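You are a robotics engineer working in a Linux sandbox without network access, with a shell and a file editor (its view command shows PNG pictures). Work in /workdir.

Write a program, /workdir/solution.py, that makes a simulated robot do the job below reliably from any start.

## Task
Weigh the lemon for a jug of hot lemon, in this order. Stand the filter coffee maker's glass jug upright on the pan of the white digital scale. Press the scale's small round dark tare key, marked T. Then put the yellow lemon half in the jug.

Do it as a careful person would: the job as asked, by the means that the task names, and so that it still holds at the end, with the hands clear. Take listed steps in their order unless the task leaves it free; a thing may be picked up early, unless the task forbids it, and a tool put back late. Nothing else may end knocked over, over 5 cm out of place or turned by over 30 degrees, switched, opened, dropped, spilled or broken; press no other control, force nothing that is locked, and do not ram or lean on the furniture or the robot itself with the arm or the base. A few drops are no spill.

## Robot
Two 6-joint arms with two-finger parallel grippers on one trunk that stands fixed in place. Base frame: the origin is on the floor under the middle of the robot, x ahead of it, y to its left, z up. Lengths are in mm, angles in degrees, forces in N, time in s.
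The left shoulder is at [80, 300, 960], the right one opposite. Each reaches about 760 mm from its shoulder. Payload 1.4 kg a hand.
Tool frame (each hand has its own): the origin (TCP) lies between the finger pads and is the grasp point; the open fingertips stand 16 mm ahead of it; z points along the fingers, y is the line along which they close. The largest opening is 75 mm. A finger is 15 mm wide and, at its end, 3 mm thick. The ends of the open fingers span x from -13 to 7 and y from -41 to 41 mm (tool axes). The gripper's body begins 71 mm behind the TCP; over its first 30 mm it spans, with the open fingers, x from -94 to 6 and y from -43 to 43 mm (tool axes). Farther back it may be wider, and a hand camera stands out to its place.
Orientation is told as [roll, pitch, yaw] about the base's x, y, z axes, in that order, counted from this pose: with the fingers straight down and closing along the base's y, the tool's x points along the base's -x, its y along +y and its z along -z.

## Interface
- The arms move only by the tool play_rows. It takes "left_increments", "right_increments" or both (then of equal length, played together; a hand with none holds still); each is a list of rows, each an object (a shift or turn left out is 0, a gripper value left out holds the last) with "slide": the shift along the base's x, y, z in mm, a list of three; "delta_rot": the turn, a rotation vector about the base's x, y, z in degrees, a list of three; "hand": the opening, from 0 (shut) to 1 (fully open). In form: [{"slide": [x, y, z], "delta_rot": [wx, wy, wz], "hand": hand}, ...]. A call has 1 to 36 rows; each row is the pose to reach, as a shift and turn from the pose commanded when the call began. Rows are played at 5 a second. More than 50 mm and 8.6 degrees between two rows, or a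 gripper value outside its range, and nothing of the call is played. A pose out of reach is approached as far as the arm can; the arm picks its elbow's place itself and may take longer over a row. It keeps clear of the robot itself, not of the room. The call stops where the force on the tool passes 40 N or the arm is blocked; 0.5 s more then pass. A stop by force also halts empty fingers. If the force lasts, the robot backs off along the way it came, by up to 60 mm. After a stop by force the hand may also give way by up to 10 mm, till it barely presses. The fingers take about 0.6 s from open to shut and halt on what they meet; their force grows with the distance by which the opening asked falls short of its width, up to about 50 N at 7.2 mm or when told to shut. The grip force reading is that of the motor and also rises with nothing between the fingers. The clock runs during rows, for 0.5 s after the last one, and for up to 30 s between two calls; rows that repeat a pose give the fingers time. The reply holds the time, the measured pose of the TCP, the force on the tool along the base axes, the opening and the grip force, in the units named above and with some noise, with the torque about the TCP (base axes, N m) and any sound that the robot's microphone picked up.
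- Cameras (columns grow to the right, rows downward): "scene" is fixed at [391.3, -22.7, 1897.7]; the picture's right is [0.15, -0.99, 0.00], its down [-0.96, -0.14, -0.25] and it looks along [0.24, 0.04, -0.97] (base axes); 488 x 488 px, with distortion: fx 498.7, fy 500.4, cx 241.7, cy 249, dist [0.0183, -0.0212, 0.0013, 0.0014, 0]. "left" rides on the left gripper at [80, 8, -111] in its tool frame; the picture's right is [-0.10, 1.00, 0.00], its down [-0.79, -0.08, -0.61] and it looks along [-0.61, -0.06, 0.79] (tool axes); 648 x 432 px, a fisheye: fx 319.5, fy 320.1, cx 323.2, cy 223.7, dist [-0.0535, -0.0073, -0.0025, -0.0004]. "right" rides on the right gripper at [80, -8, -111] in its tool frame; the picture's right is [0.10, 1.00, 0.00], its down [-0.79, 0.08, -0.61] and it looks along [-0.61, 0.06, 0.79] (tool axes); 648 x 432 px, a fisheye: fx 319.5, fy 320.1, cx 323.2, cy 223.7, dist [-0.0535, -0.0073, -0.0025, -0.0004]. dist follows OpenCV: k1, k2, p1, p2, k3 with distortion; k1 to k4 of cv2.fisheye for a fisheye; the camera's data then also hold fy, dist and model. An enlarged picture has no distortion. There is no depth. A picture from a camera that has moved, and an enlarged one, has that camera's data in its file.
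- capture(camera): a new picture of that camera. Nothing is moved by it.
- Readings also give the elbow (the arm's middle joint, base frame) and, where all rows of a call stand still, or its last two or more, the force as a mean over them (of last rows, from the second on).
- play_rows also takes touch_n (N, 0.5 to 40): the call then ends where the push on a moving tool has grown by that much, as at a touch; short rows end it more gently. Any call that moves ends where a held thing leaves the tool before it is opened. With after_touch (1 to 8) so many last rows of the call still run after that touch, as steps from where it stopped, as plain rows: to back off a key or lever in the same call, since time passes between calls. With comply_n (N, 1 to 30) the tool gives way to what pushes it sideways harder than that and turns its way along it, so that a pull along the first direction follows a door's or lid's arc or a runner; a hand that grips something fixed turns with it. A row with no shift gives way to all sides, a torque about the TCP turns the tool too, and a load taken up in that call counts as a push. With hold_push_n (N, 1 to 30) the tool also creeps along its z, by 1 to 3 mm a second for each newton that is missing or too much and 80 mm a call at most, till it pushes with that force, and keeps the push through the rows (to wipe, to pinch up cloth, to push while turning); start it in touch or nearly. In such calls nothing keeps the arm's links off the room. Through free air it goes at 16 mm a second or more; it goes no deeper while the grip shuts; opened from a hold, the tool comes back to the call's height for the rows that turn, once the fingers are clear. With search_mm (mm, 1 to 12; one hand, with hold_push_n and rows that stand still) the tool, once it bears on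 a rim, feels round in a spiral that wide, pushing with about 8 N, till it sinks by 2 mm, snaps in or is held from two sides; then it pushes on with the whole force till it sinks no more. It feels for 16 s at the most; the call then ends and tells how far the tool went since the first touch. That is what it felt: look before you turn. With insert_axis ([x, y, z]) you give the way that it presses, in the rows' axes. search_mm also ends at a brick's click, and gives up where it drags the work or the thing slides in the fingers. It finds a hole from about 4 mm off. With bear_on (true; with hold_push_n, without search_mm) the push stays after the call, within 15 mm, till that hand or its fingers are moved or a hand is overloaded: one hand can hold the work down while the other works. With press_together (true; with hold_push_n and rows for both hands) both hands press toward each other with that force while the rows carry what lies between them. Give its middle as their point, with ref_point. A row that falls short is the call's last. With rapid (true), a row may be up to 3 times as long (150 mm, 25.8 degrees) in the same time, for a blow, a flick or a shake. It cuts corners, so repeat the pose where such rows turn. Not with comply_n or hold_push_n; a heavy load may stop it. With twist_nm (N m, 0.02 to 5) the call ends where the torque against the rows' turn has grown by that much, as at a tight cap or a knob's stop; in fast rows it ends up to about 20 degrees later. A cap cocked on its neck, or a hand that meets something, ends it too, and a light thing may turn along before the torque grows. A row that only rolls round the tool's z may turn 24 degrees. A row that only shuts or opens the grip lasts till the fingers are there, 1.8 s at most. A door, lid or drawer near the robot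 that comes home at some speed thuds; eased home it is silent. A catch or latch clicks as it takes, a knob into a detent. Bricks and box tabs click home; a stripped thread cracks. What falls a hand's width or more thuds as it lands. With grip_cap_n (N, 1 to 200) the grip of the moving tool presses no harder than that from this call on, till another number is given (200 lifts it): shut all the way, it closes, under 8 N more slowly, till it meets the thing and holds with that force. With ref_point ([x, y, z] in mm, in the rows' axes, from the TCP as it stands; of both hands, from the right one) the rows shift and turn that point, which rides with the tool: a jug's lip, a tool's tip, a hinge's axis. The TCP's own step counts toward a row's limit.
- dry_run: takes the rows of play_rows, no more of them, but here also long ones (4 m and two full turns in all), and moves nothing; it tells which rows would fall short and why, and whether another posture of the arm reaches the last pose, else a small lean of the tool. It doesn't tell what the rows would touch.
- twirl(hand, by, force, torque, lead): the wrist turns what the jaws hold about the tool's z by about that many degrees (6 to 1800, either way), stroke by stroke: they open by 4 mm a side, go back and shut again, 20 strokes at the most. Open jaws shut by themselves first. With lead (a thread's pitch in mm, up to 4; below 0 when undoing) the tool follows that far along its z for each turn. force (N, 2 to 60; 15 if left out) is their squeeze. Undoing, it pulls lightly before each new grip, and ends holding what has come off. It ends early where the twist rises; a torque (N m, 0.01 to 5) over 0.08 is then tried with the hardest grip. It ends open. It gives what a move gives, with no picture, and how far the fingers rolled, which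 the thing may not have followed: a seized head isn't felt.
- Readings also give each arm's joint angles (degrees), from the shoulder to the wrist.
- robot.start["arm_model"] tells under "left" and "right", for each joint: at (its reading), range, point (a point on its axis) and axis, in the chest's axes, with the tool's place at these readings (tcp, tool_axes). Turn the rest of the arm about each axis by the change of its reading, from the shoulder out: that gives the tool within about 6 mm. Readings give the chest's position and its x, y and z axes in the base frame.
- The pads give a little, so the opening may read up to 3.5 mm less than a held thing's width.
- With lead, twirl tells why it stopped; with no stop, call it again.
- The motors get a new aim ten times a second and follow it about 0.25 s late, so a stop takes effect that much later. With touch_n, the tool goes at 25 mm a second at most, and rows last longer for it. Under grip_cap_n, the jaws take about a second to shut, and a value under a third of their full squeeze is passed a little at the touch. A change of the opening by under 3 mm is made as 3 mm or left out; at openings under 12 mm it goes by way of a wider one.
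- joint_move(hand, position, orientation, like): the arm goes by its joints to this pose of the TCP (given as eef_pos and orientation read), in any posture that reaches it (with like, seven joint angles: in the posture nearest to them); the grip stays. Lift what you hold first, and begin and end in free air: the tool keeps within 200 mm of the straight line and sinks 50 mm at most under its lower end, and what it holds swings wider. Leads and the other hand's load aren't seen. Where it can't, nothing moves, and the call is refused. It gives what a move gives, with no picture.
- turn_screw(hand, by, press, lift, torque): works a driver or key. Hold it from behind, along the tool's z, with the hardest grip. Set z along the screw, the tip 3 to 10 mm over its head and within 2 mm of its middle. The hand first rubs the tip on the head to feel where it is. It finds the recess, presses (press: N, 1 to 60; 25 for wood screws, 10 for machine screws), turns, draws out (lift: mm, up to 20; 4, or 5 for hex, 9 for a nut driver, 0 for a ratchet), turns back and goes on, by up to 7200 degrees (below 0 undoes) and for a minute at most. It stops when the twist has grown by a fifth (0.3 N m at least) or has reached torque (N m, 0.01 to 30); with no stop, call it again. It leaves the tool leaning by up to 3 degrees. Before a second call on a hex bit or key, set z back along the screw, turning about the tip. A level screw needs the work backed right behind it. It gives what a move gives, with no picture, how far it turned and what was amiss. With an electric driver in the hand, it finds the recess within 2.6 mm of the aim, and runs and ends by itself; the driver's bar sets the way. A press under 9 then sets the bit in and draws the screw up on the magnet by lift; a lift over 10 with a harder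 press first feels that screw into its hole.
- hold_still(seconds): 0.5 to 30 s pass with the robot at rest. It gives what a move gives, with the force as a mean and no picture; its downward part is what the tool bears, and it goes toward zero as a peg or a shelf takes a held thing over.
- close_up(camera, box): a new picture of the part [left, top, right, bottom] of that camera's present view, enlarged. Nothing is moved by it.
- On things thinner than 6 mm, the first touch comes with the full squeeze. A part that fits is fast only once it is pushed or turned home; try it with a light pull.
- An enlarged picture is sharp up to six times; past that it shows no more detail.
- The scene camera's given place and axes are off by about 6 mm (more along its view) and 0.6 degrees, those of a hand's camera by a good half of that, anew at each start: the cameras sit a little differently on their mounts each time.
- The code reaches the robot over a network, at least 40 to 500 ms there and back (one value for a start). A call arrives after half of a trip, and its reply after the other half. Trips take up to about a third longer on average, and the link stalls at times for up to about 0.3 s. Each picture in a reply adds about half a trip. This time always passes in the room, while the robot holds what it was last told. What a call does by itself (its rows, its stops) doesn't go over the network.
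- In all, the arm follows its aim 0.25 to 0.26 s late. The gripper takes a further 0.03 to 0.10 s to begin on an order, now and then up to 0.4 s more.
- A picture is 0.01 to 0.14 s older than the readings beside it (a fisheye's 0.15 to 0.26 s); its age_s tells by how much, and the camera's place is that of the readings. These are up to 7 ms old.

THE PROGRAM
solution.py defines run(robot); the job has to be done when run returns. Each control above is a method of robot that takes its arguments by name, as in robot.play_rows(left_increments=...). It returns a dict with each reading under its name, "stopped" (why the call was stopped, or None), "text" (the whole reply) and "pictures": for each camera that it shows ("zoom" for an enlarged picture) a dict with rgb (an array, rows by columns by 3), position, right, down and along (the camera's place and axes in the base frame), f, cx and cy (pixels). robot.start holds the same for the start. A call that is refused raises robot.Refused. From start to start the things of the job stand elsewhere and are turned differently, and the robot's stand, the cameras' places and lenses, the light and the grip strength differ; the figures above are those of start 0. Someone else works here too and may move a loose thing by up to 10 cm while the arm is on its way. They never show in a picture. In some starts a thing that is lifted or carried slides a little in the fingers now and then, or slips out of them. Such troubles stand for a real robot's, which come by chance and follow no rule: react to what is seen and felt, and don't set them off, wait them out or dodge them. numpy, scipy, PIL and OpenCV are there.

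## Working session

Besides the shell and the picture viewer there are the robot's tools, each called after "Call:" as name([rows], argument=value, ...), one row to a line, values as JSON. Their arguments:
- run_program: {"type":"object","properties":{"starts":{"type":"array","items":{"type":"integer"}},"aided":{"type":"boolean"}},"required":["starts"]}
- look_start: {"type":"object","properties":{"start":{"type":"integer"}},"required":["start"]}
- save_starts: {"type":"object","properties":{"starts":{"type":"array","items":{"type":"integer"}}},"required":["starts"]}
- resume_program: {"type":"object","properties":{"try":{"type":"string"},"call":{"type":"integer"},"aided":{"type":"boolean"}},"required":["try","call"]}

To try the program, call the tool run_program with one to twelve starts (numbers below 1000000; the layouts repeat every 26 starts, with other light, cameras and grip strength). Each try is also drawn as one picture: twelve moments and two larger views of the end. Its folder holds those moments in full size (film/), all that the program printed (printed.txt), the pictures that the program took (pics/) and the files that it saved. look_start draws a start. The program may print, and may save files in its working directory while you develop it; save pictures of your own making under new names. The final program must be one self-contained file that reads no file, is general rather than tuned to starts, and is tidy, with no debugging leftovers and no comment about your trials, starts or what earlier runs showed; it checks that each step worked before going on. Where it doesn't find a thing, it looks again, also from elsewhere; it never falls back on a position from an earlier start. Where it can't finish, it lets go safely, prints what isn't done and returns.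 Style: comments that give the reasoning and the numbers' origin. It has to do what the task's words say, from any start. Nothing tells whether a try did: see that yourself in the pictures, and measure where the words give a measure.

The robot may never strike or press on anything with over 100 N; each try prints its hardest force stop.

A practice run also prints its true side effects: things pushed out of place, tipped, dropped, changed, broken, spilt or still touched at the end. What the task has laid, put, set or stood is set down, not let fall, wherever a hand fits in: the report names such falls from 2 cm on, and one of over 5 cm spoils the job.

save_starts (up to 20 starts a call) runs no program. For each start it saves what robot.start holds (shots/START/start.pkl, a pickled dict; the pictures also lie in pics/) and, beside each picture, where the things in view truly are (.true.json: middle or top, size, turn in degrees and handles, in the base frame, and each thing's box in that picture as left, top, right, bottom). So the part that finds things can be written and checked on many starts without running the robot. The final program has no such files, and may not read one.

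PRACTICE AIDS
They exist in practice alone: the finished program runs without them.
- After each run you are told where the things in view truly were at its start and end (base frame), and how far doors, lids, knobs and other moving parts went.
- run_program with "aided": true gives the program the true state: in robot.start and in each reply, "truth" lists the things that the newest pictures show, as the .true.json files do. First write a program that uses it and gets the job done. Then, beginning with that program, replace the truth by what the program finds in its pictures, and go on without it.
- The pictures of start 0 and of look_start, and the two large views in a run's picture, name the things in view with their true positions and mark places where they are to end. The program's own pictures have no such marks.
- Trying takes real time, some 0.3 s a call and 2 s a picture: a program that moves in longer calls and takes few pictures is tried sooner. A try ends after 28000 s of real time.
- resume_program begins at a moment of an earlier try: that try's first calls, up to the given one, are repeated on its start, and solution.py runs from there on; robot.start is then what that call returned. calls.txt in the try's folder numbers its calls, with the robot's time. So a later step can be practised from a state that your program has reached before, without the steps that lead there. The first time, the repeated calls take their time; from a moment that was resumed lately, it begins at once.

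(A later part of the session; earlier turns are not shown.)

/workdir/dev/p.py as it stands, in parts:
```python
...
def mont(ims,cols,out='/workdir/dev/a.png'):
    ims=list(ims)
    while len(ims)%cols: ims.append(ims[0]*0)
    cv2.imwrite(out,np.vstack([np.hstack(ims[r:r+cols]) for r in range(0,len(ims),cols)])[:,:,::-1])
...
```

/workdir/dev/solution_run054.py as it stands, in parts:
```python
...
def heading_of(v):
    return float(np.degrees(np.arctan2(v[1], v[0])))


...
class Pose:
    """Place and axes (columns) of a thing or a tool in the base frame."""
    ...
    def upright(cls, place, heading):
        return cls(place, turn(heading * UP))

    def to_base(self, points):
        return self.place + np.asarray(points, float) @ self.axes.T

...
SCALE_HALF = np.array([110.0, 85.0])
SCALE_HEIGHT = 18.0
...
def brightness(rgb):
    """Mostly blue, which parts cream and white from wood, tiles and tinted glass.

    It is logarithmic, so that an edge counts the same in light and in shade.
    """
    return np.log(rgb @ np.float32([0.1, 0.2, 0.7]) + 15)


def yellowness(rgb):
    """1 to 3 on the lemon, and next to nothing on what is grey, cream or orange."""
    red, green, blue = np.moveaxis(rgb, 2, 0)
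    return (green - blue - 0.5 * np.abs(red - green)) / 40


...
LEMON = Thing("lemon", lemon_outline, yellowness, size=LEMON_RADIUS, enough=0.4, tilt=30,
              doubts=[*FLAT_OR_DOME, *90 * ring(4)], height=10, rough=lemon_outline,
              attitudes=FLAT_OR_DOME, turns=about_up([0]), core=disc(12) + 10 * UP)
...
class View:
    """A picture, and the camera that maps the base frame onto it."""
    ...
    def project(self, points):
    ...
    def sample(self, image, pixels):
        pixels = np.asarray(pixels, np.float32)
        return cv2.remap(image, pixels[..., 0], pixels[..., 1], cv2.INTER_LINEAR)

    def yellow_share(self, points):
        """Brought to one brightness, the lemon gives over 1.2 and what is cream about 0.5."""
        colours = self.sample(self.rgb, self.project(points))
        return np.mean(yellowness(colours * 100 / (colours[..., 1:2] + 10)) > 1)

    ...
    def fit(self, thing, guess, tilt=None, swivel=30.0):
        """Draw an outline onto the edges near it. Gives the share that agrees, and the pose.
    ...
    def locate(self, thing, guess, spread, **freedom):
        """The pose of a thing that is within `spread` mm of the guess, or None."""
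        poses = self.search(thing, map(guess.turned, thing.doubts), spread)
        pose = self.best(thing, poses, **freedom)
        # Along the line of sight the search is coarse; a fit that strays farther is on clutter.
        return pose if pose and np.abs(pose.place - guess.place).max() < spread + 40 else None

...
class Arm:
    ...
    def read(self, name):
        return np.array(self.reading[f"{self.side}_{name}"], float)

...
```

Call:
run_program(starts=[7812,7813,7814,7815,7816,7817,7818,7819,7820,7821,7822,7823])

```text
start 7812: the program ran to its end; ended at 200 s after 128 calls; force stops 0; side effects: none; picture: runs/054_start7812/film.png
truly, at the start (base frame, mm): coffee jug middle [690.0, 251.0, 892.0], turned -168.0 degrees; kitchen scale pan top [628.0, -42.0, 808.0], turned -90.0 degrees; kitchen scale tare button middle [524.0, -97.0, 809.0], slid to -0.0 (shut 0.0, open 2.0); lemon half middle [711.0, -194.0, 803.0], turned -110.0 degrees; coffee maker switch middle [664.0, 336.0, 814.0], turned to 0.0 degrees (shut 0.0, open 50.0); corner cupboard second drawer middle [593.0, -250.0, 678.0], slid to 0.0 (shut 0.0, open 266.0); corner cupboard first drawer middle [593.0, 150.0, 678.0], slid to 0.0 (shut 0.0, open 266.0); coffee filter cone middle [714.0, 256.0, 1023.0], turned -148.0 degrees; kitchen scale middle [610.0, -42.0, 799.0], turned -90.0 degrees; filter coffee maker middle [739.0, 216.0, 944.0], turned -148.0 degrees
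truly, at the end (base frame, mm): coffee jug middle [614.0, -32.0, 872.0], turned 154.0 degrees; kitchen scale pan top [628.0, -42.0, 808.0], turned -90.0 degrees; kitchen scale tare button middle [524.0, -97.0, 809.0], slid to -0.0 (shut 0.0, open 2.0); lemon half middle [629.0, -47.0, 825.0], turned -102.0 degrees; coffee filter cone middle [714.0, 256.0, 1023.0], turned -148.0 degrees; coffee maker switch middle [664.0, 336.0, 814.0], turned to 0.0 degrees (shut 0.0, open 50.0); filter coffee maker middle [739.0, 216.0, 944.0], turned -148.0 degrees; corner cupboard second drawer middle [593.0, -250.0, 678.0], slid to 0.0 (shut 0.0, open 266.0); corner cupboard first drawer middle [593.0, 150.0, 678.0], slid to 0.0 (shut 0.0, open 266.0); kitchen scale middle [610.0, -42.0, 799.0], turned -90.0 degrees; mug middle [733.0, 247.0, 1228.0], turned -170.0 degrees; mug middle [733.0, 132.0, 1228.0], turned -170.0 degrees; mug middle [733.0, 17.0, 1228.0], turned -170.0 degrees
truly, parts that move: kitchen scale tare button slides from 0 (shut) to 2 (open) mm: -0 at the start, -0 to 2 on the way, -0 at the end; coffee maker switch turns from 0 (shut) to 50 (open) degrees: 0 at the start, 0 to 0 on the way, 0 at the end; corner cupboard second drawer slides from 0 (shut) to 266 (open) mm: 0 at the start, 0 to 0 on the way, 0 at the end; corner cupboard first drawer slides from 0 (shut) to 266 (open) mm: 0 at the start, 0 to 0 on the way, 0 at the end
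Setback in putting the lemon in the jug: stopped in row 6 (right hand): the held thing left the tool; the commanded pose is now the measured one
Done: the jug stands on the tared scale, with the lemon in it.

start 7813: the program ran to its end; ended at 220 s after 120 calls; force stops 0; side effects: none; picture: runs/054_start7813/film.png
truly, at the start (base frame, mm): coffee jug middle [740.0, 251.0, 892.0], turned -168.0 degrees; kitchen scale pan top [678.0, -129.0, 808.0], turned -90.0 degrees; kitchen scale tare button middle [574.0, -184.0, 809.0], slid to -0.0 (shut 0.0, open 2.0); lemon half middle [643.0, -416.0, 803.0], turned -110.0 degrees; corner cupboard second drawer middle [643.0, -250.0, 678.0], slid to 0.0 (shut 0.0, open 266.0); kitchen scale middle [660.0, -129.0, 799.0], turned -90.0 degrees; coffee maker switch middle [714.0, 336.0, 814.0], turned to 0.0 degrees (shut 0.0, open 50.0); corner cupboard first drawer middle [643.0, 150.0, 678.0], slid to 0.0 (shut 0.0, open 266.0); coffee filter cone middle [764.0, 256.0, 1023.0], turned -148.0 degrees; filter coffee maker middle [789.0, 216.0, 944.0], turned -148.0 degrees
truly, at the end (base frame, mm): coffee jug middle [660.0, -116.0, 872.0], turned 146.0 degrees; kitchen scale pan top [678.0, -129.0, 808.0], turned -90.0 degrees; kitchen scale tare button middle [574.0, -184.0, 809.0], slid to -0.0 (shut 0.0, open 2.0); lemon half middle [676.0, -129.0, 825.0], turned -83.0 degrees; coffee filter cone middle [764.0, 256.0, 1023.0], turned -148.0 degrees; coffee maker switch middle [714.0, 336.0, 814.0], turned to 0.0 degrees (shut 0.0, open 50.0); kitchen scale middle [660.0, -129.0, 799.0], turned -90.0 degrees; corner cupboard first drawer middle [643.0, 150.0, 678.0], slid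 to 0.0 (shut 0.0, open 266.0); filter coffee maker middle [789.0, 216.0, 944.0], turned -148.0 degrees; corner cupboard second drawer middle [643.0, -250.0, 678.0], slid to 0.0 (shut 0.0, open 266.0); mug middle [783.0, 247.0, 1228.0], turned -170.0 degrees; mug middle [783.0, 132.0, 1228.0], turned -170.0 degrees
truly, parts that move: kitchen scale tare button slides from 0 (shut) to 2 (open) mm: -0 at the start, -0 to 2 on the way, -0 at the end; corner cupboard second drawer slides from 0 (shut) to 266 (open) mm: 0 at the start, 0 to 0 on the way, 0 at the end; coffee maker switch turns from 0 (shut) to 50 (open) degrees: 0 at the start, 0 to 0 on the way, 0 at the end; corner cupboard first drawer slides from 0 (shut) to 266 (open) mm: 0 at the start, 0 to 0 on the way, 0 at the end
Setback in putting the lemon in the jug: the lemon has been moved
Done: the jug stands on the tared scale, with the lemon in it.

start 7814: the program ran to its end; ended at 178 s after 104 calls; force stops 0; side effects: none; picture: runs/054_start7814/film.png
truly, at the start (base frame, mm): coffee jug middle [740.0, 251.0, 892.0], turned -168.0 degrees; kitchen scale pan top [678.0, -176.0, 808.0], turned -90.0 degrees; kitchen scale tare button middle [574.0, -231.0, 809.0], slid to -0.0 (shut 0.0, open 2.0); lemon half middle [680.0, -377.0, 803.0], turned 147.0 degrees; kitchen scale middle [660.0, -176.0, 799.0], turned -90.0 degrees; corner cupboard second drawer middle [643.0, -250.0, 678.0], slid to 0.0 (shut 0.0, open 266.0); coffee maker switch middle [714.0, 336.0, 814.0], turned to 0.0 degrees (shut 0.0, open 50.0); corner cupboard first drawer middle [643.0, 150.0, 678.0], slid to 0.0 (shut 0.0, open 266.0); coffee filter cone middle [764.0, 256.0, 1023.0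], turned -148.0 degrees; filter coffee maker middle [789.0, 216.0, 944.0], turned -148.0 degrees
truly, at the end (base frame, mm): coffee jug middle [658.0, -161.0, 872.0], turned 143.0 degrees; kitchen scale pan top [678.0, -176.0, 808.0], turned -90.0 degrees; kitchen scale tare button middle [574.0, -231.0, 809.0], slid to -0.0 (shut 0.0, open 2.0); lemon half middle [671.0, -178.0, 825.0], turned 166.0 degrees; coffee filter cone middle [764.0, 256.0, 1023.0], turned -148.0 degrees; coffee maker switch middle [714.0, 336.0, 814.0], turned to 0.0 degrees (shut 0.0, open 50.0); kitchen scale middle [660.0, -176.0, 799.0], turned -90.0 degrees; corner cupboard first drawer middle [643.0, 150.0, 678.0], slid to 0.0 (shut 0.0, open 266.0); filter coffee maker middle [789.0, 216.0, 944.0], turned -148.0 degrees; corner cupboard second drawer middle [643.0, -250.0, 678.0], slid to 0.0 (shut 0.0, open 266.0); mug middle [783.0, 247.0, 1228.0], turned -170.0 degrees; mug middle [783.0, 132.0, 1228.0], turned -170.0 degrees
truly, parts that move: kitchen scale tare button slides from 0 (shut) to 2 (open) mm: -0 at the start, -0 to 2 on the way, -0 at the end; corner cupboard second drawer slides from 0 (shut) to 266 (open) mm: 0 at the start, 0 to 0 on the way, 0 at the end; coffee maker switch turns from 0 (shut) to 50 (open) degrees: 0 at the start, 0 to 0 on the way, 0 at the end; corner cupboard first drawer slides from 0 (shut) to 266 (open) mm: 0 at the start, 0 to 0 on the way, 0 at the end
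Done: the jug stands on the tared scale, with the lemon in it.

start 7815: the program ran to its end; ended at 331 s after 225 calls; force stops 0; side effects: none; picture: runs/054_start7815/film.png
truly, at the start (base frame, mm): coffee jug middle [790.0, 251.0, 892.0], turned -168.0 degrees; kitchen scale pan top [694.0, -100.0, 808.0], turned -90.0 degrees; kitchen scale tare button middle [590.0, -155.0, 809.0], slid to -0.0 (shut 0.0, open 2.0); lemon half middle [648.0, -387.0, 803.0], turned -91.0 degrees; kitchen scale middle [676.0, -100.0, 799.0], turned -90.0 degrees; corner cupboard second drawer middle [693.0, -250.0, 678.0], slid to 0.0 (shut 0.0, open 266.0); coffee maker switch middle [764.0, 336.0, 814.0], turned to 0.0 degrees (shut 0.0, open 50.0); corner cupboard first drawer middle [693.0, 150.0, 678.0], slid to 0.0 (shut 0.0, open 266.0); coffee filter cone middle [814.0, 256.0, 1023.0], turned -148.0 degrees
truly, at the end (base frame, mm): coffee jug middle [675.0, -85.0, 872.0], turned 147.0 degrees; kitchen scale pan top [694.0, -100.0, 808.0], turned -90.0 degrees; kitchen scale tare button middle [590.0, -155.0, 809.0], slid to -0.0 (shut 0.0, open 2.0); lemon half middle [639.0, -339.0, 810.0], turned 10.0 degrees; coffee filter cone middle [814.0, 256.0, 1023.0], turned -148.0 degrees; coffee maker switch middle [764.0, 336.0, 814.0], turned to 0.0 degrees (shut 0.0, open 50.0); kitchen scale middle [676.0, -100.0, 799.0], turned -90.0 degrees; corner cupboard first drawer middle [693.0, 150.0, 678.0], slid to 0.0 (shut 0.0, open 266.0); filter coffee maker middle [839.0, 216.0, 944.0], turned -148.0 degrees; corner cupboard second drawer middle [693.0, -250.0, 678.0], slid to 0.0 (shut 0.0, open 266.0)
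truly, parts that move: kitchen scale tare button slides from 0 (shut) to 2 (open) mm: -0 at the start, -0 to 2 on the way, -0 at the end; corner cupboard second drawer slides from 0 (shut) to 266 (open) mm: 0 at the start, 0 to 0 on the way, 0 at the end; coffee maker switch turns from 0 (shut) to 50 (open) degrees: 0 at the start, 0 to 0 on the way, 0 at the end; corner cupboard first drawer slides from 0 (shut) to 266 (open) mm: 0 at the start, 0 to 0 on the way, 0 at the end
Setback in putting the lemon in the jug: stopped in row 17 (right hand): the held thing left the tool; the commanded pose is now the measured one
Setback in putting the lemon in the jug: the lemon isn't seen where it should be
Setback in putting the lemon in the jug: the lemon isn't seen where it should be
Setback in putting the lemon in the jug: the lemon isn't seen where it should be
Setback in putting the lemon in the jug: the lemon isn't seen where it should be
Setback in putting the lemon in the jug: the lemon isn't seen where it should be
Setback in putting the lemon in the jug: the lemon isn't seen where it should be
Setback in putting the lemon in the jug: the lemon isn't seen where it should be
Setback in putting the lemon in the jug: the lemon isn't seen where it should be
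Setback in putting the lemon in the jug: the lemon isn't seen where it should be
Not done: putting the lemon in the jug

start 7816: the program ran to its end; ended at 217 s after 138 calls; force stops 0; side effects: none; picture: runs/054_start7816/film.png
truly, at the start (base frame, mm): coffee jug middle [740.0, 251.0, 892.0], turned -168.0 degrees; kitchen scale pan top [678.0, -252.0, 808.0], turned -90.0 degrees; kitchen scale tare button middle [574.0, -307.0, 809.0], slid to -0.0 (shut 0.0, open 2.0); lemon half middle [548.0, -414.0, 803.0], turned 74.0 degrees; kitchen scale middle [660.0, -252.0, 799.0], turned -90.0 degrees; corner cupboard second drawer middle [643.0, -250.0, 678.0], slid to 0.0 (shut 0.0, open 266.0); coffee maker switch middle [714.0, 336.0, 814.0], turned to 0.0 degrees (shut 0.0, open 50.0); corner cupboard first drawer middle [643.0, 150.0, 678.0], slid to 0.0 (shut 0.0, open 266.0); coffee filter cone middle [764.0, 256.0, 1023.0], turned -148.0 degrees; filter coffee maker middle [789.0, 216.0, 944.0], turned -148.0 degrees
truly, at the end (base frame, mm): coffee jug middle [660.0, -239.0, 872.0], turned 150.0 degrees; kitchen scale pan top [678.0, -252.0, 808.0], turned -90.0 degrees; kitchen scale tare button middle [574.0, -307.0, 809.0], slid to -0.0 (shut 0.0, open 2.0); lemon half middle [680.0, -252.0, 825.0], turned 103.0 degrees; coffee maker switch middle [714.0, 336.0, 814.0], turned to 0.0 degrees (shut 0.0, open 50.0); coffee filter cone middle [764.0, 256.0, 1023.0], turned -148.0 degrees; kitchen scale middle [660.0, -252.0, 799.0], turned -90.0 degrees; corner cupboard first drawer middle [643.0, 150.0, 678.0], slid to 0.0 (shut 0.0, open 266.0); filter coffee maker middle [789.0, 216.0, 944.0], turned -148.0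 degrees; corner cupboard second drawer middle [643.0, -250.0, 678.0], slid to 0.0 (shut 0.0, open 266.0); mug middle [783.0, 247.0, 1228.0], turned -170.0 degrees; mug middle [783.0, 132.0, 1228.0], turned -170.0 degrees
truly, parts that move: kitchen scale tare button slides from 0 (shut) to 2 (open) mm: -0 at the start, -0 to 2 on the way, -0 at the end; corner cupboard second drawer slides from 0 (shut) to 266 (open) mm: 0 at the start, 0 to 0 on the way, 0 at the end; coffee maker switch turns from 0 (shut) to 50 (open) degrees: 0 at the start, 0 to 0 on the way, 0 at the end; corner cupboard first drawer slides from 0 (shut) to 266 (open) mm: 0 at the start, 0 to 0 on the way, 0 at the end
Done: the jug stands on the tared scale, with the lemon in it.

start 7817: the program ran to its end; ended at 263 s after 136 calls; force stops 0; side effects: none; picture: runs/054_start7817/film.png
truly, at the start (base frame, mm): coffee jug middle [740.0, 201.0, 892.0], turned -168.0 degrees; kitchen scale pan top [678.0, -235.0, 808.0], turned -90.0 degrees; kitchen scale tare button middle [574.0, -290.0, 809.0], slid to -0.0 (shut 0.0, open 2.0); lemon half middle [661.0, -430.0, 803.0], turned -59.0 degrees; kitchen scale middle [660.0, -235.0, 799.0], turned -90.0 degrees; corner cupboard second drawer middle [643.0, -300.0, 678.0], slid to 0.0 (shut 0.0, open 266.0); coffee maker switch middle [714.0, 286.0, 814.0], turned to 0.0 degrees (shut 0.0, open 50.0); corner cupboard first drawer middle [643.0, 100.0, 678.0], slid to 0.0 (shut 0.0, open 266.0); coffee filter cone middle [764.0, 206.0, 1023.0], turned -148.0 degrees; filter coffee maker middle [789.0, 166.0, 944.0], turned -148.0 degrees
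truly, at the end (base frame, mm): coffee jug middle [659.0, -218.0, 872.0], turned 151.0 degrees; kitchen scale pan top [678.0, -235.0, 808.0], turned -90.0 degrees; kitchen scale tare button middle [574.0, -290.0, 809.0], slid to -0.0 (shut 0.0, open 2.0); lemon half middle [677.0, -228.0, 825.0], turned -30.0 degrees; coffee maker switch middle [714.0, 286.0, 814.0], turned to 0.0 degrees (shut 0.0, open 50.0); kitchen scale middle [660.0, -235.0, 799.0], turned -90.0 degrees; coffee filter cone middle [764.0, 206.0, 1023.0], turned -148.0 degrees; corner cupboard second drawer middle [643.0, -300.0, 678.0], slid to 0.0 (shut 0.0, open 266.0); filter coffee maker middle [789.0, 166.0, 944.0], turned -148.0 degrees; corner cupboard first drawer middle [643.0, 100.0, 678.0], slid to 0.0 (shut 0.0, open 266.0); mug middle [783.0, 197.0, 1228.0], turned -170.0 degrees
truly, parts that move: kitchen scale tare button slides from 0 (shut) to 2 (open) mm: -0 at the start, -0 to 2 on the way, -0 at the end; corner cupboard second drawer slides from 0 (shut) to 266 (open) mm: 0 at the start, 0 to 0 on the way, 0 at the end; coffee maker switch turns from 0 (shut) to 50 (open) degrees: 0 at the start, 0 to 0 on the way, 0 at the end; corner cupboard first drawer slides from 0 (shut) to 266 (open) mm: 0 at the start, 0 to 0 on the way, 0 at the end
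Done: the jug stands on the tared scale, with the lemon in it.

start 7818: the program ran to its end; ended at 263 s after 161 calls; force stops 0; side effects: none; picture: runs/054_start7818/film.png
truly, at the start (base frame, mm): coffee jug middle [740.0, 201.0, 892.0], turned -168.0 degrees; kitchen scale pan top [678.0, -312.0, 808.0], turned -90.0 degrees; kitchen scale tare button middle [574.0, -367.0, 809.0], slid to -0.0 (shut 0.0, open 2.0); lemon half middle [700.0, -477.0, 803.0], turned 17.0 degrees; kitchen scale middle [660.0, -312.0, 799.0], turned -90.0 degrees; corner cupboard second drawer middle [643.0, -300.0, 678.0], slid to 0.0 (shut 0.0, open 266.0); coffee maker switch middle [714.0, 286.0, 814.0], turned to 0.0 degrees (shut 0.0, open 50.0); corner cupboard first drawer middle [643.0, 100.0, 678.0], slid to 0.0 (shut 0.0, open 266.0); coffee filter cone middle [764.0, 206.0, 1023.0], turned -148.0 degrees; filter coffee maker middle [789.0, 166.0, 944.0], turned -148.0 degrees
truly, at the end (base frame, mm): coffee jug middle [658.0, -300.0, 872.0], turned 151.0 degrees; kitchen scale pan top [678.0, -312.0, 808.0], turned -90.0 degrees; kitchen scale tare button middle [574.0, -367.0, 809.0], slid to -0.0 (shut 0.0, open 2.0); lemon half middle [672.0, -312.0, 825.0], turned 48.0 degrees; coffee maker switch middle [714.0, 286.0, 814.0], turned to 0.0 degrees (shut 0.0, open 50.0); coffee filter cone middle [764.0, 206.0, 1023.0], turned -148.0 degrees; kitchen scale middle [660.0, -312.0, 799.0], turned -90.0 degrees; filter coffee maker middle [789.0, 166.0, 944.0], turned -148.0 degrees; corner cupboard first drawer middle [643.0, 100.0, 678.0], slid to 0.0 (shut 0.0, open 266.0); corner cupboard second drawer middle [643.0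, -300.0, 678.0], slid to 0.0 (shut 0.0, open 266.0); mug middle [783.0, 197.0, 1228.0], turned -170.0 degrees
truly, parts that move: kitchen scale tare button slides from 0 (shut) to 2 (open) mm: -0 at the start, -0 to 2 on the way, -0 at the end; corner cupboard second drawer slides from 0 (shut) to 266 (open) mm: 0 at the start, 0 to 0 on the way, 0 at the end; coffee maker switch turns from 0 (shut) to 50 (open) degrees: 0 at the start, 0 to 0 on the way, 0 at the end; corner cupboard first drawer slides from 0 (shut) to 266 (open) mm: 0 at the start, 0 to 0 on the way, 0 at the end
Done: the jug stands on the tared scale, with the lemon in it.

start 7819: the program ran to its end; ended at 194 s after 104 calls; force stops 0; side effects: none; picture: runs/054_start7819/film.png
truly, at the start (base frame, mm): coffee jug middle [740.0, 251.0, 892.0], turned -168.0 degrees; kitchen scale pan top [614.0, -100.0, 808.0], turned -90.0 degrees; kitchen scale tare button middle [510.0, -155.0, 809.0], slid to -0.0 (shut 0.0, open 2.0); lemon half middle [721.0, -284.0, 803.0], turned 99.0 degrees; kitchen scale middle [596.0, -100.0, 799.0], turned -90.0 degrees; corner cupboard second drawer middle [643.0, -250.0, 678.0], slid to 0.0 (shut 0.0, open 266.0); coffee maker switch middle [714.0, 336.0, 814.0], turned to 0.0 degrees (shut 0.0, open 50.0); corner cupboard first drawer middle [643.0, 150.0, 678.0], slid to 0.0 (shut 0.0, open 266.0); coffee filter cone middle [764.0, 256.0, 1023.0], turned -148.0 degrees; filter coffee maker middle [789.0, 216.0, 944.0], turned -148.0 degrees
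truly, at the end (base frame, mm): coffee jug middle [600.0, -91.0, 872.0], turned 146.0 degrees; kitchen scale pan top [614.0, -100.0, 808.0], turned -90.0 degrees; kitchen scale tare button middle [510.0, -155.0, 809.0], slid to -0.0 (shut 0.0, open 2.0); lemon half middle [615.0, -107.0, 825.0], turned 116.0 degrees; coffee filter cone middle [764.0, 256.0, 1023.0], turned -148.0 degrees; coffee maker switch middle [714.0, 336.0, 814.0], turned to 0.0 degrees (shut 0.0, open 50.0); kitchen scale middle [596.0, -100.0, 799.0], turned -90.0 degrees; corner cupboard first drawer middle [643.0, 150.0, 678.0], slid to 0.0 (shut 0.0, open 266.0); filter coffee maker middle [789.0, 216.0, 944.0], turned -148.0 degrees; corner cupboard second drawer middle [643.0, -250.0, 678.0], slid to 0.0 (shut 0.0, open 266.0); mug middle [783.0, 247.0, 1228.0], turned -170.0 degrees; mug middle [783.0, 132.0, 1228.0], turned -170.0 degrees
truly, parts that move: kitchen scale tare button slides from 0 (shut) to 2 (open) mm: -0 at the start, -0 to 2 on the way, -0 at the end; corner cupboard second drawer slides from 0 (shut) to 266 (open) mm: 0 at the start, 0 to 0 on the way, 0 at the end; coffee maker switch turns from 0 (shut) to 50 (open) degrees: 0 at the start, 0 to 0 on the way, 0 at the end; corner cupboard first drawer slides from 0 (shut) to 266 (open) mm: 0 at the start, 0 to 0 on the way, 0 at the end
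Done: the jug stands on the tared scale, with the lemon in it.

start 7820: the program ran to its end; ended at 618 s after 379 calls; force stops 0; side effects: none; picture: runs/054_start7820/film.png
truly, at the start (base frame, mm): coffee jug middle [740.0, 201.0, 892.0], turned -168.0 degrees; kitchen scale pan top [678.0, -302.0, 808.0], turned -90.0 degrees; kitchen scale tare button middle [574.0, -357.0, 809.0], slid to -0.0 (shut 0.0, open 2.0); lemon half middle [560.0, -447.0, 803.0], turned -170.0 degrees; kitchen scale middle [660.0, -302.0, 799.0], turned -90.0 degrees; corner cupboard second drawer middle [643.0, -300.0, 678.0], slid to 0.0 (shut 0.0, open 266.0); coffee maker switch middle [714.0, 286.0, 814.0], turned to 0.0 degrees (shut 0.0, open 50.0); corner cupboard first drawer middle [643.0, 100.0, 678.0], slid to 0.0 (shut 0.0, open 266.0); coffee filter cone middle [764.0, 206.0, 1023.0], turned -148.0 degrees; filter coffee maker middle [789.0, 166.0, 944.0], turned -148.0 degrees
truly, at the end (base frame, mm): coffee jug middle [654.0, -287.0, 872.0], turned 152.0 degrees; kitchen scale pan top [678.0, -302.0, 808.0], turned -90.0 degrees; kitchen scale tare button middle [574.0, -357.0, 809.0], slid to -0.0 (shut 0.0, open 2.0); lemon half middle [622.0, -427.0, 803.0], turned -164.0 degrees; coffee maker switch middle [716.0, 287.0, 814.0], turned to 0.0 degrees (shut 0.0, open 50.0); kitchen scale middle [660.0, -302.0, 799.0], turned -90.0 degrees; coffee filter cone middle [765.0, 207.0, 1023.0], turned -149.0 degrees; filter coffee maker middle [790.0, 166.0, 944.0], turned -149.0 degrees; corner cupboard second drawer middle [643.0, -300.0, 678.0], slid to 0.0 (shut 0.0, open 266.0); corner cupboard first drawer middle [643.0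, 100.0, 678.0], slid to 0.0 (shut 0.0, open 266.0); mug middle [783.0, 197.0, 1228.0], turned -170.0 degrees
truly, parts that move: kitchen scale tare button slides from 0 (shut) to 2 (open) mm: -0 at the start, -0 to 2 on the way, -0 at the end; corner cupboard second drawer slides from 0 (shut) to 266 (open) mm: 0 at the start, 0 to 0 on the way, 0 at the end; coffee maker switch turns from 0 (shut) to 50 (open) degrees: 0 at the start, 0 to 0 on the way, 0 at the end; corner cupboard first drawer slides from 0 (shut) to 266 (open) mm: 0 at the start, 0 to 0 on the way, 0 at the end
Setback in putting the lemon in the jug: the lemon has been moved
Setback in putting the lemon in the jug: the fingers missed the lemon
Setback in putting the lemon in the jug: the fingers missed the lemon
Setback in putting the lemon in the jug: the fingers missed the lemon
Setback in putting the lemon in the jug: the fingers missed the lemon
Setback in putting the lemon in the jug: the fingers missed the lemon
Setback in putting the lemon in the jug: the fingers missed the lemon
Setback in putting the lemon in the jug: the fingers missed the lemon
Setback in putting the lemon in the jug: the fingers missed the lemon
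Setback in putting the lemon in the jug: the fingers missed the lemon
Not done: putting the lemon in the jug

start 7821: the program ran to its end; ended at 180 s after 104 calls; force stops 0; side effects: none; picture: runs/054_start7821/film.png
truly, at the start (base frame, mm): coffee jug middle [740.0, 251.0, 892.0], turned -168.0 degrees; kitchen scale pan top [632.0, -100.0, 808.0], turned -90.0 degrees; kitchen scale tare button middle [528.0, -155.0, 809.0], slid to -0.0 (shut 0.0, open 2.0); lemon half middle [550.0, -253.0, 803.0], turned 137.0 degrees; kitchen scale middle [614.0, -100.0, 799.0], turned -90.0 degrees; corner cupboard second drawer middle [643.0, -250.0, 678.0], slid to 0.0 (shut 0.0, open 266.0); coffee maker switch middle [714.0, 336.0, 814.0], turned to 0.0 degrees (shut 0.0, open 50.0); corner cupboard first drawer middle [643.0, 150.0, 678.0], slid to 0.0 (shut 0.0, open 266.0); coffee filter cone middle [764.0, 256.0, 1023.0], turned -148.0 degrees; filter coffee maker middle [789.0, 216.0, 944.0], turned -148.0 degrees
truly, at the end (base frame, mm): coffee jug middle [614.0, -83.0, 872.0], turned 143.0 degrees; kitchen scale pan top [632.0, -100.0, 808.0], turned -90.0 degrees; kitchen scale tare button middle [528.0, -155.0, 809.0], slid to -0.0 (shut 0.0, open 2.0); lemon half middle [630.0, -97.0, 825.0], turned 150.0 degrees; coffee filter cone middle [764.0, 256.0, 1023.0], turned -148.0 degrees; coffee maker switch middle [714.0, 336.0, 814.0], turned to 0.0 degrees (shut 0.0, open 50.0); kitchen scale middle [614.0, -100.0, 799.0], turned -90.0 degrees; corner cupboard first drawer middle [643.0, 150.0, 678.0], slid to 0.0 (shut 0.0, open 266.0); filter coffee maker middle [789.0, 216.0, 944.0], turned -148.0 degrees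; corner cupboard second drawer middle [643.0, -250.0, 678.0], slid to 0.0 (shut 0.0, open 266.0); mug middle [783.0, 247.0, 1228.0], turned -170.0 degrees; mug middle [783.0, 132.0, 1228.0], turned -170.0 degrees
truly, parts that move: kitchen scale tare button slides from 0 (shut) to 2 (open) mm: -0 at the start, -0 to 2 on the way, -0 at the end; corner cupboard second drawer slides from 0 (shut) to 266 (open) mm: 0 at the start, 0 to 0 on the way, 0 at the end; coffee maker switch turns from 0 (shut) to 50 (open) degrees: 0 at the start, 0 to 0 on the way, 0 at the end; corner cupboard first drawer slides from 0 (shut) to 266 (open) mm: 0 at the start, 0 to 0 on the way, 0 at the end
Done: the jug stands on the tared scale, with the lemon in it.

start 7822: the program ran to its end; ended at 516 s after 315 calls; force stops 0; side effects: none; picture: runs/054_start7822/film.png
truly, at the start (base frame, mm): coffee jug middle [790.0, 251.0, 892.0], turned -168.0 degrees; kitchen scale pan top [728.0, -173.0, 808.0], turned -90.0 degrees; kitchen scale tare button middle [624.0, -228.0, 809.0], slid to -0.0 (shut 0.0, open 2.0); lemon half middle [707.0, -328.0, 803.0], turned -87.0 degrees; kitchen scale middle [710.0, -173.0, 799.0], turned -90.0 degrees; corner cupboard second drawer middle [693.0, -250.0, 678.0], slid to 0.0 (shut 0.0, open 266.0); coffee maker switch middle [764.0, 336.0, 814.0], turned to 0.0 degrees (shut 0.0, open 50.0); corner cupboard first drawer middle [693.0, 150.0, 678.0], slid to 0.0 (shut 0.0, open 266.0); coffee filter cone middle [814.0, 256.0, 1023.0], turned -148.0 degrees
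truly, at the end (base frame, mm): coffee jug middle [705.0, -158.0, 872.0], turned 152.0 degrees; kitchen scale pan top [728.0, -173.0, 808.0], turned -90.0 degrees; kitchen scale tare button middle [624.0, -228.0, 809.0], slid to -0.0 (shut 0.0, open 2.0); lemon half middle [730.0, -166.0, 825.0], turned -66.0 degrees; coffee filter cone middle [814.0, 256.0, 1023.0], turned -148.0 degrees; coffee maker switch middle [765.0, 336.0, 814.0], turned to 0.0 degrees (shut 0.0, open 50.0); kitchen scale middle [710.0, -173.0, 799.0], turned -90.0 degrees; corner cupboard first drawer middle [693.0, 150.0, 678.0], slid to 0.0 (shut 0.0, open 266.0); corner cupboard second drawer middle [693.0, -250.0, 678.0], slid to 0.0 (shut 0.0, open 266.0); filter coffee maker middle [839.0, 216.0, 944.0], turned -148.0 degrees
truly, parts that move: kitchen scale tare button slides from 0 (shut) to 2 (open) mm: -0 at the start, -0 to 2 on the way, -0 at the end; corner cupboard second drawer slides from 0 (shut) to 266 (open) mm: 0 at the start, 0 to 0 on the way, 0 at the end; coffee maker switch turns from 0 (shut) to 50 (open) degrees: 0 at the start, 0 to 0 on the way, 0 at the end; corner cupboard first drawer slides from 0 (shut) to 266 (open) mm: 0 at the start, 0 to 0 on the way, 0 at the end
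Setback in standing the jug on the scale: the jug isn't seen where it should be
Setback in standing the jug on the scale: the scale isn't seen where it should be
Setback in standing the jug on the scale: the scale isn't seen where it should be
Done: the jug stands on the tared scale, with the lemon in it.

start 7823: the program ran to its end; ended at 167 s after 102 calls; force stops 0; side effects: none; picture: runs/054_start7823/film.png
truly, at the start (base frame, mm): coffee jug middle [690.0, 251.0, 892.0], turned -168.0 degrees; kitchen scale pan top [628.0, -51.0, 808.0], turned -90.0 degrees; kitchen scale tare button middle [524.0, -106.0, 809.0], slid to -0.0 (shut 0.0, open 2.0); lemon half middle [703.0, -306.0, 803.0], turned 114.0 degrees; coffee maker switch middle [664.0, 336.0, 814.0], turned to 0.0 degrees (shut 0.0, open 50.0); corner cupboard second drawer middle [593.0, -250.0, 678.0], slid to 0.0 (shut 0.0, open 266.0); corner cupboard first drawer middle [593.0, 150.0, 678.0], slid to 0.0 (shut 0.0, open 266.0); kitchen scale middle [610.0, -51.0, 799.0], turned -90.0 degrees; coffee filter cone middle [714.0, 256.0, 1023.0], turned -148.0 degrees; filter coffee maker middle [739.0, 216.0, 944.0], turned -148.0 degrees
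truly, at the end (base frame, mm): coffee jug middle [614.0, -44.0, 872.0], turned 149.0 degrees; kitchen scale pan top [628.0, -51.0, 808.0], turned -90.0 degrees; kitchen scale tare button middle [524.0, -106.0, 809.0], slid to -0.0 (shut 0.0, open 2.0); lemon half middle [631.0, -59.0, 825.0], turned 138.0 degrees; coffee filter cone middle [714.0, 256.0, 1023.0], turned -148.0 degrees; coffee maker switch middle [664.0, 336.0, 814.0], turned to 0.0 degrees (shut 0.0, open 50.0); filter coffee maker middle [739.0, 216.0, 944.0], turned -148.0 degrees; corner cupboard first drawer middle [593.0, 150.0, 678.0], slid to 0.0 (shut 0.0, open 266.0); corner cupboard second drawer middle [593.0, -250.0, 678.0], slid to 0.0 (shut 0.0, open 266.0); kitchen scale middle [610.0, -51.0, 799.0], turned -90.0 degrees; mug middle [733.0, 247.0, 1228.0], turned -170.0 degrees; mug middle [733.0, 132.0, 1228.0], turned -170.0 degrees; mug middle [733.0, 17.0, 1228.0], turned -170.0 degrees
truly, parts that move: kitchen scale tare button slides from 0 (shut) to 2 (open) mm: -0 at the start, -0 to 2 on the way, -0 at the end; coffee maker switch turns from 0 (shut) to 50 (open) degrees: 0 at the start, 0 to 0 on the way, 0 at the end; corner cupboard second drawer slides from 0 (shut) to 266 (open) mm: 0 at the start, 0 to 0 on the way, 0 at the end; corner cupboard first drawer slides from 0 (shut) to 266 (open) mm: 0 at the start, 0 to 0 on the way, 0 at the end
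Done: the jug stands on the tared scale, with the lemon in it.
```

```bash
cd /workdir
ls runs/054_start7815/pics | grep png | tail -24 | tr '\n' ' '; echo; ls runs/054_start7820/pics | grep png | tail -24 | tr '\n' ' '; echo; tail -30 runs/054_start7820/calls.txt | tr '\n' ';'; echo; tail -16 runs/054_start7815/calls.txt | tr '\n' ';'
```

```text
210_right.png 211_scene.png 213_right.png 217_right.png 218_scene.png 219_right.png 220_scene.png 221_zoom.png 222_scene.png 223_zoom.png 225_right.png 226_scene.png 228_right.png 232_right.png 233_scene.png 234_right.png 235_scene.png 236_zoom.png 237_scene.png 238_zoom.png 240_right.png 241_scene.png 243_right.png 247_right.png 
359_right.png 370_right.png 371_scene.png 372_right.png 373_scene.png 374_zoom.png 375_scene.png 376_zoom.png 378_right.png 380_right.png 382_right.png 384_right.png 395_right.png 396_scene.png 397_right.png 398_scene.png 399_zoom.png 400_scene.png 401_zoom.png 403_right.png 405_right.png 407_right.png 409_right.png 420_right.png 
350 568.9 s play_rows;351 570.5 s play_rows;352 572.6 s play_rows;353 576.7 s play_rows;354 577.5 s joint_move;355 577.6 s capture;356 577.9 s capture;357 581.4 s capture;358 582.6 s capture;359 583.0 s close_up;360 583.1 s capture;361 583.6 s close_up;362 585.1 s play_rows;363 585.1 s capture;364 589.6 s play_rows;365 589.7 s capture;366 595.2 s play_rows;367 595.2 s capture;368 597.4 s play_rows;369 597.5 s capture;370 600.4 s play_rows;371 601.4 s play_rows;372 602.2 s play_rows;373 607.7 s play_rows;374 608.5 s play_rows;375 610.5 s play_rows;376 612.7 s play_rows;377 616.8 s play_rows;378 617.5 s joint_move;379 617.6 s capture;
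210 310.9 s capture;211 311.3 s capture;212 315.4 s capture;213 316.3 s capture;214 316.8 s close_up;215 316.9 s capture;216 317.3 s close_up;217 318.8 s play_rows;218 318.9 s capture;219 319.9 s capture;220 323.9 s play_rows;221 324.0 s capture;222 327.1 s play_rows;223 329.8 s play_rows;224 330.6 s joint_move;225 330.6 s capture;
```

```bash
cd /workdir; cat > dev/m.py <<'X'
import sys
from PIL import Image
# usage: m.py cols w run:pic ...
cols,w=int(sys.argv[1]),int(sys.argv[2]); fs=sys.argv[3:]; h=w*2//3
W=Image.new('RGB',(w*cols,h*((len(fs)+cols-1)//cols)))
for i,f in enumerate(fs):
    r,p=f.split(':'); im=Image.open(f'/workdir/runs/{r}/pics/{p}.png').convert('RGB'); im.thumbnail((w,h)); W.paste(im,(w*(i%cols),h*(i//cols)))
W.save('/workdir/dev/a.png')
X
A=054_start7815; B=054_start7820; python3 dev/m.py 3 540 $A:240_right $A:241_scene $A:243_right $B:405_right $B:407_right $B:409_right
```

```text
(no output)
```

View /workdir/dev/a.png

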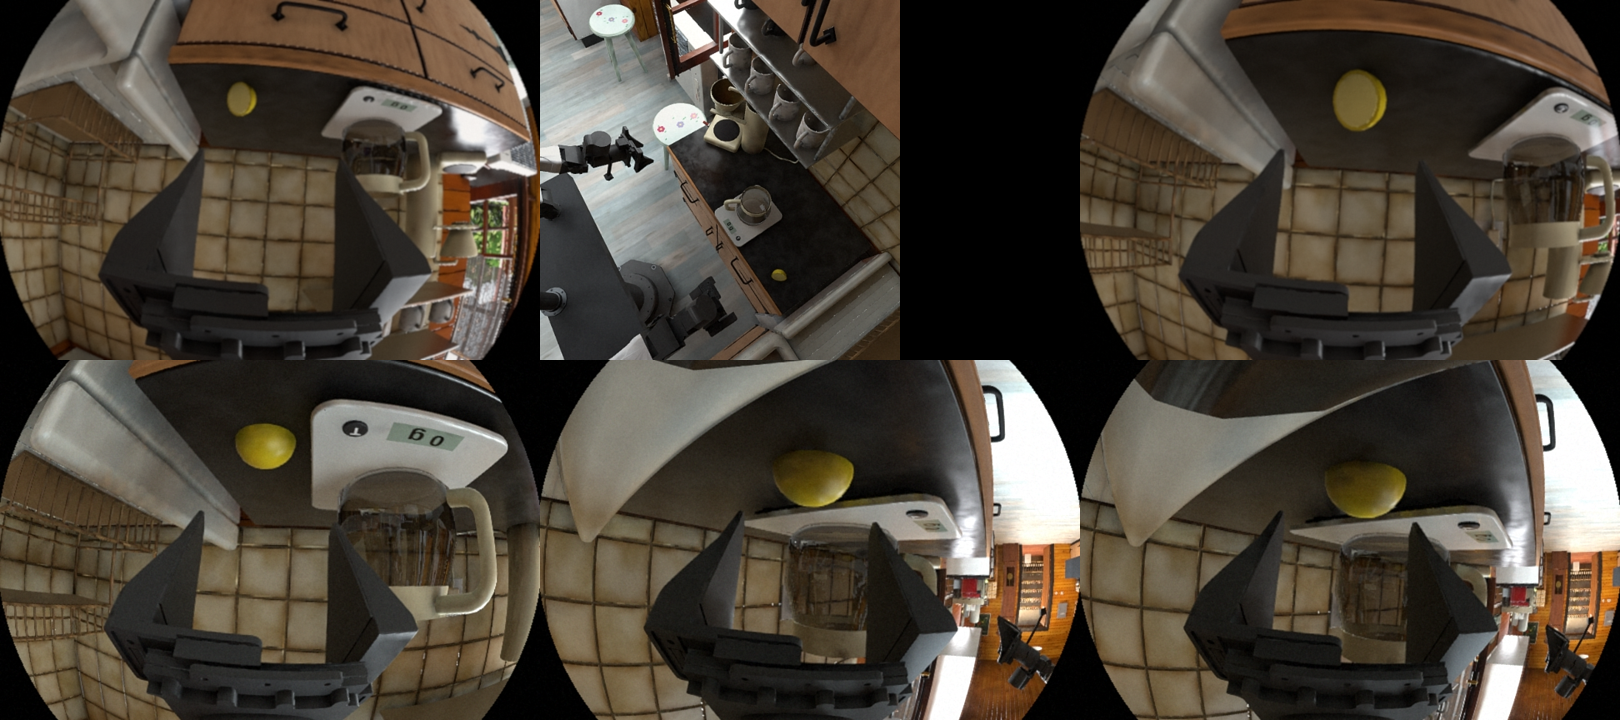

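```bash
cd /workdir; cat > dev/t6.py <<'X'
exec(open('/workdir/dev/p.py').read())
import json,glob
from PIL import Image
def load(f):
    d=json.load(open(f[:-4]+'.json')); d['rgb']=np.array(Image.open(f).convert('RGB')); return d
plain=LEMON._replace(core=None)
for n in '240_right','243_right','241_scene':
    v=View(load(f'/workdir/runs/054_start7815/pics/{n}.png')); p=v.locate(plain,Pose.upright([639,-339,795],0),50)
    c=v.sample(v.rgb,v.project(p.to_base(LEMON.core))); y=yellowness(c*100/(c[...,1:2]+10))
    print(n,p.place,'%.0f %.2f'%(p.tilt,v.fit(plain,p)[0]),np.round(np.percentile(y,[10,50,90]),2).tolist(),c.mean((0,1)),v.yellow_share(p.to_base(LEMON.core)))
for n in '405','407','409':
    d=load(f'/workdir/runs/054_start7820/pics/{n}_right.png'); print(n,d['position'],'%.0f'%heading_of(d['along']))
X
python3 dev/t6.py; grep -n . runs/054_start7822/calls.txt | cut -d: -f2 | awk '/joint_move/{printf "%s ",$1}'; echo; ls runs/054_start7822/pics | grep png | sed 's/.png//; s/_right/r/; s/_left/l/; s/_scene/s/; s/_zoom/z/' | head -110 | tr '\n' ' '
```

```text
240_right [ 610.1 -341.4  803.3] 114 0.90 [0.82, 0.84, 0.87] [114.7  98.6  53.9] 0.0
243_right [ 623.9 -345.7  808.1] 113 0.92 [0.86, 0.88, 0.89] [112.1  96.1  50.9] 0.0
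241_scene [ 637.8 -350.4  840.9] 56 0.90 [0.93, 1.1, 1.41] [92.2 80.2 32.5] 0.7088888888888889
405 [430.7, -391.2, 913.2] -9
407 [522.1, -551.4, 858.5] 51
409 [525.5, -548.8, 854.0] 49
1 4 112 116 149 153 187 191 254 258 276 307 
000l 000r 000s 002l 003l 005r 006r 007s 010l 013l 015l 018l 025l 040l 042l 045l 047l 052l 055l 071l 073l 076l 078l 083l 086l 088l 101l 105r 108r 110r 115r 127r 131r 133r 138r 142l 143s 145l 149r 151r 154r 158r 160r 163r 179r 184l 185s 187l 191r 193r 195r 200r 202r 204r 222r 226l 227s 229l 231l 234l 236l 240l 242l 254l 258r 260r 262r 266r 268r 270r 273r 275r 277r 290r 294r 298l 299s 300z 301s 302r 304r 306r 308r 311r 312z 317r 318s 319r 320s 321z 322s 323z 325r 327r 329r 331r 339r 341r 349r 350r 351s 352z 353s 354z 355s 356z 
```

View /workdir/runs/054_start7822/film.png

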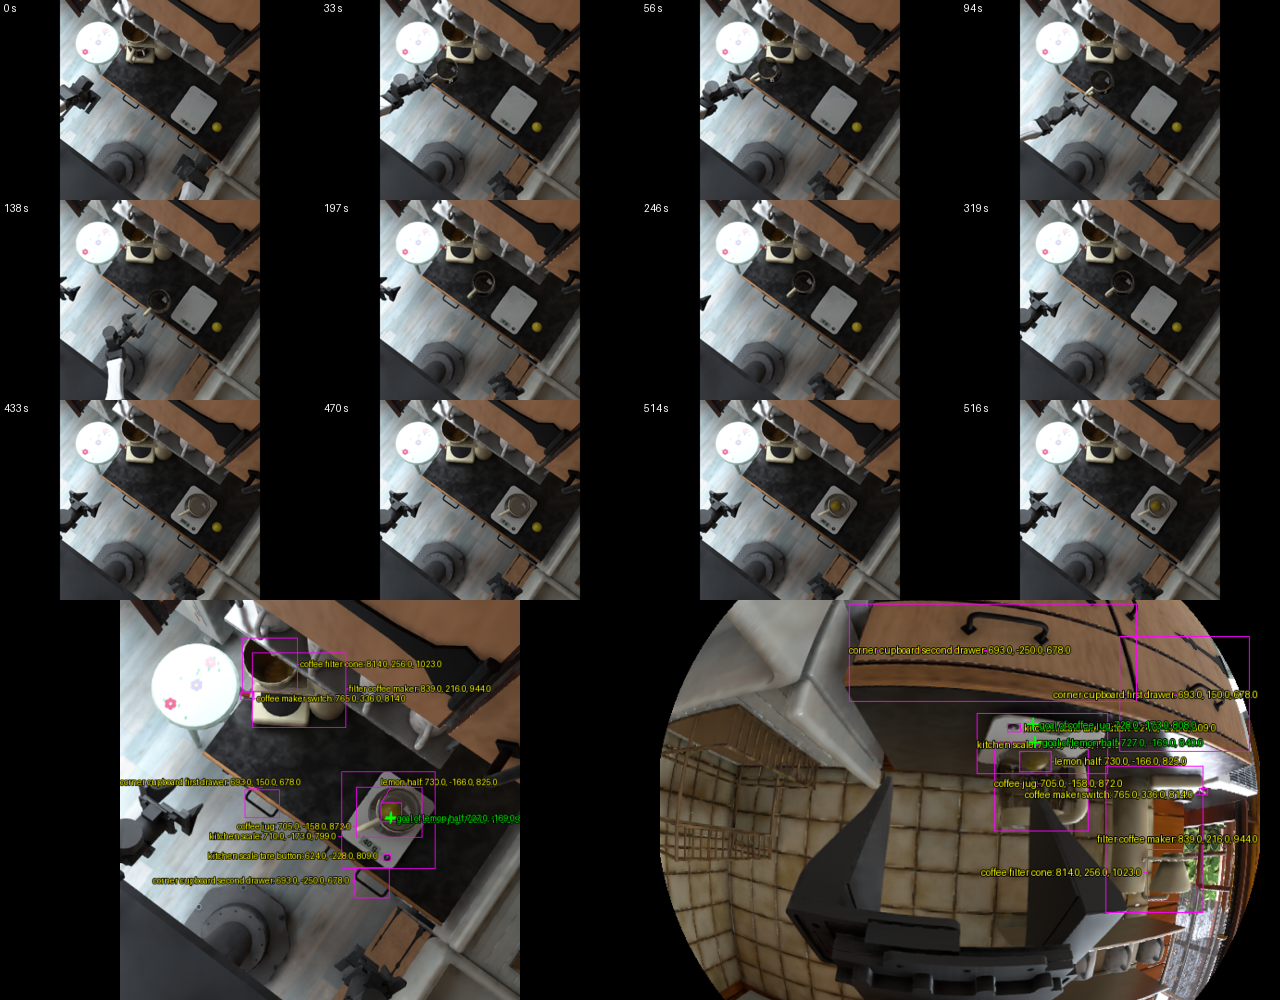

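```bash
cd /workdir
cat > dev/t7.py <<'X'
exec(open('/workdir/dev/p.py').read())
import glob
def wall(v,scale):
    # rows: steps to the right from the scale; columns: along its side
    x,y=np.meshgrid(np.arange(-40,121,8),-SCALE_HALF[1]-np.arange(25,500,3))
    pts=scale.to_base(np.dstack([x,y,0*x-SCALE_HEIGHT])); px=v.project(pts)
    g=np.percentile(v.sample(brightness(v.rgb),px),20,axis=1)
    dark=np.minimum.accumulate(g); rise=g-dark
    i=np.argmax(rise>0.35); return pts[i,0,1],rise[:max(i-4,1)].max(),rise[i:i+12].max()
E=[]
for f in sorted(glob.glob('/workdir/runs/0[2-5]*/log.pkl')):
    try: st,views,mv=pickle.load(open(f,'rb'))
    except Exception: continue
    T={t['name']:t for t in st.get('truth') or []}
    if 'corner cupboard second drawer' not in T: continue
    W=T['corner cupboard second drawer']['centre'][1]-232
    for w in views:
        if isinstance(w,dict) and w['thing']=='scale' and w['pose'] and w['share']>.45 and w['pic'].get('model')=='fisheye' and np.linalg.norm(w['cam'][0]-[263,-303,985])<25:
            v=View(w['pic']); v.camera=Pose(*w['cam']); p=Pose(*w['pose'])
            y,a,b=wall(v,Pose.upright(p.place,p.heading)); E.append((y-W,a,b,f.split('/')[3]))
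            break
print(len(E)); print(' '.join('%s:%.0f/%.2f/%.2f'%(e[3].replace('start',''),*e[:3]) for e in sorted(E)))
X
python3 dev/t7.py
```

```text
18
042_3:27/0.16/1.24 051_3:28/0.16/1.21 052_9:29/0.15/1.12 043_11:30/0.20/1.27 022_3:30/0.15/1.19 042_12:31/0.13/1.18 043_9:31/0.23/1.20 042_29:32/0.16/1.24 022_18:32/0.13/1.20 022_19:32/0.15/1.22 043_4:32/0.21/1.19 042_10:32/0.15/1.19 051_18:33/0.16/1.16 051_9:34/0.21/1.16 042_18:34/0.17/1.04 043_16:34/0.17/1.10 051_25:36/0.17/1.12 042_25:37/0.22/1.25
```

```bash
cd /workdir; cat >> dev/t7.py <<'X'
ims=[]
for r in '042_start3','051_start18':
    st,views,mv=pickle.load(open(f'/workdir/runs/{r}/log.pkl','rb')); T={t['name']:t for t in st['truth']}; W=T['corner cupboard second drawer']['centre'][1]-232
    w=[w for w in views if w['thing']=='scale' and w['pic'].get('model')=='fisheye' and np.linalg.norm(w['cam'][0]-[263,-303,985])<25][0]
    v=View(w['pic']); v.camera=Pose(*w['cam']); z=w['pose'][0][2]-18
    x,y=np.meshgrid(np.arange(480,900,1.),np.arange(W+120,W-120,-1.)); im=v.sample(v.rgb,v.project(np.dstack([x,y,0*x+z])))
    im=(255*(im/255)**.6).astype(np.uint8); im[120,::4]=(255,0,0); ims.append(im)
    print(r,W,w['pose'][0],T['kitchen scale']['centre'],np.round(brightness(v.sample(v.rgb,v.project(np.dstack([x,y,0*x+z]))))[60:160:6,230],1))
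mont(ims,2)
X
python3 dev/t7.py | tail -2
```

```text
042_start3 -482.0 [ 610.7 -191.4  805.8] [610.0, -190.0, 799.0] [4.1 3.8 3.9 3.9 3.9 4.1 4.5 4.6 4.7 4.7 4.7 4.9 4.8 4.9 4.9 5.  5. ]
051_start18 -532.0 [ 660.9 -311.   802.7] [660.0, -312.0, 799.0] [4.7 4.6 4.3 4.3 4.2 4.3 4.7 4.7 4.8 4.8 4.9 4.8 4.8 4.9 5.  5.  5. ]
```

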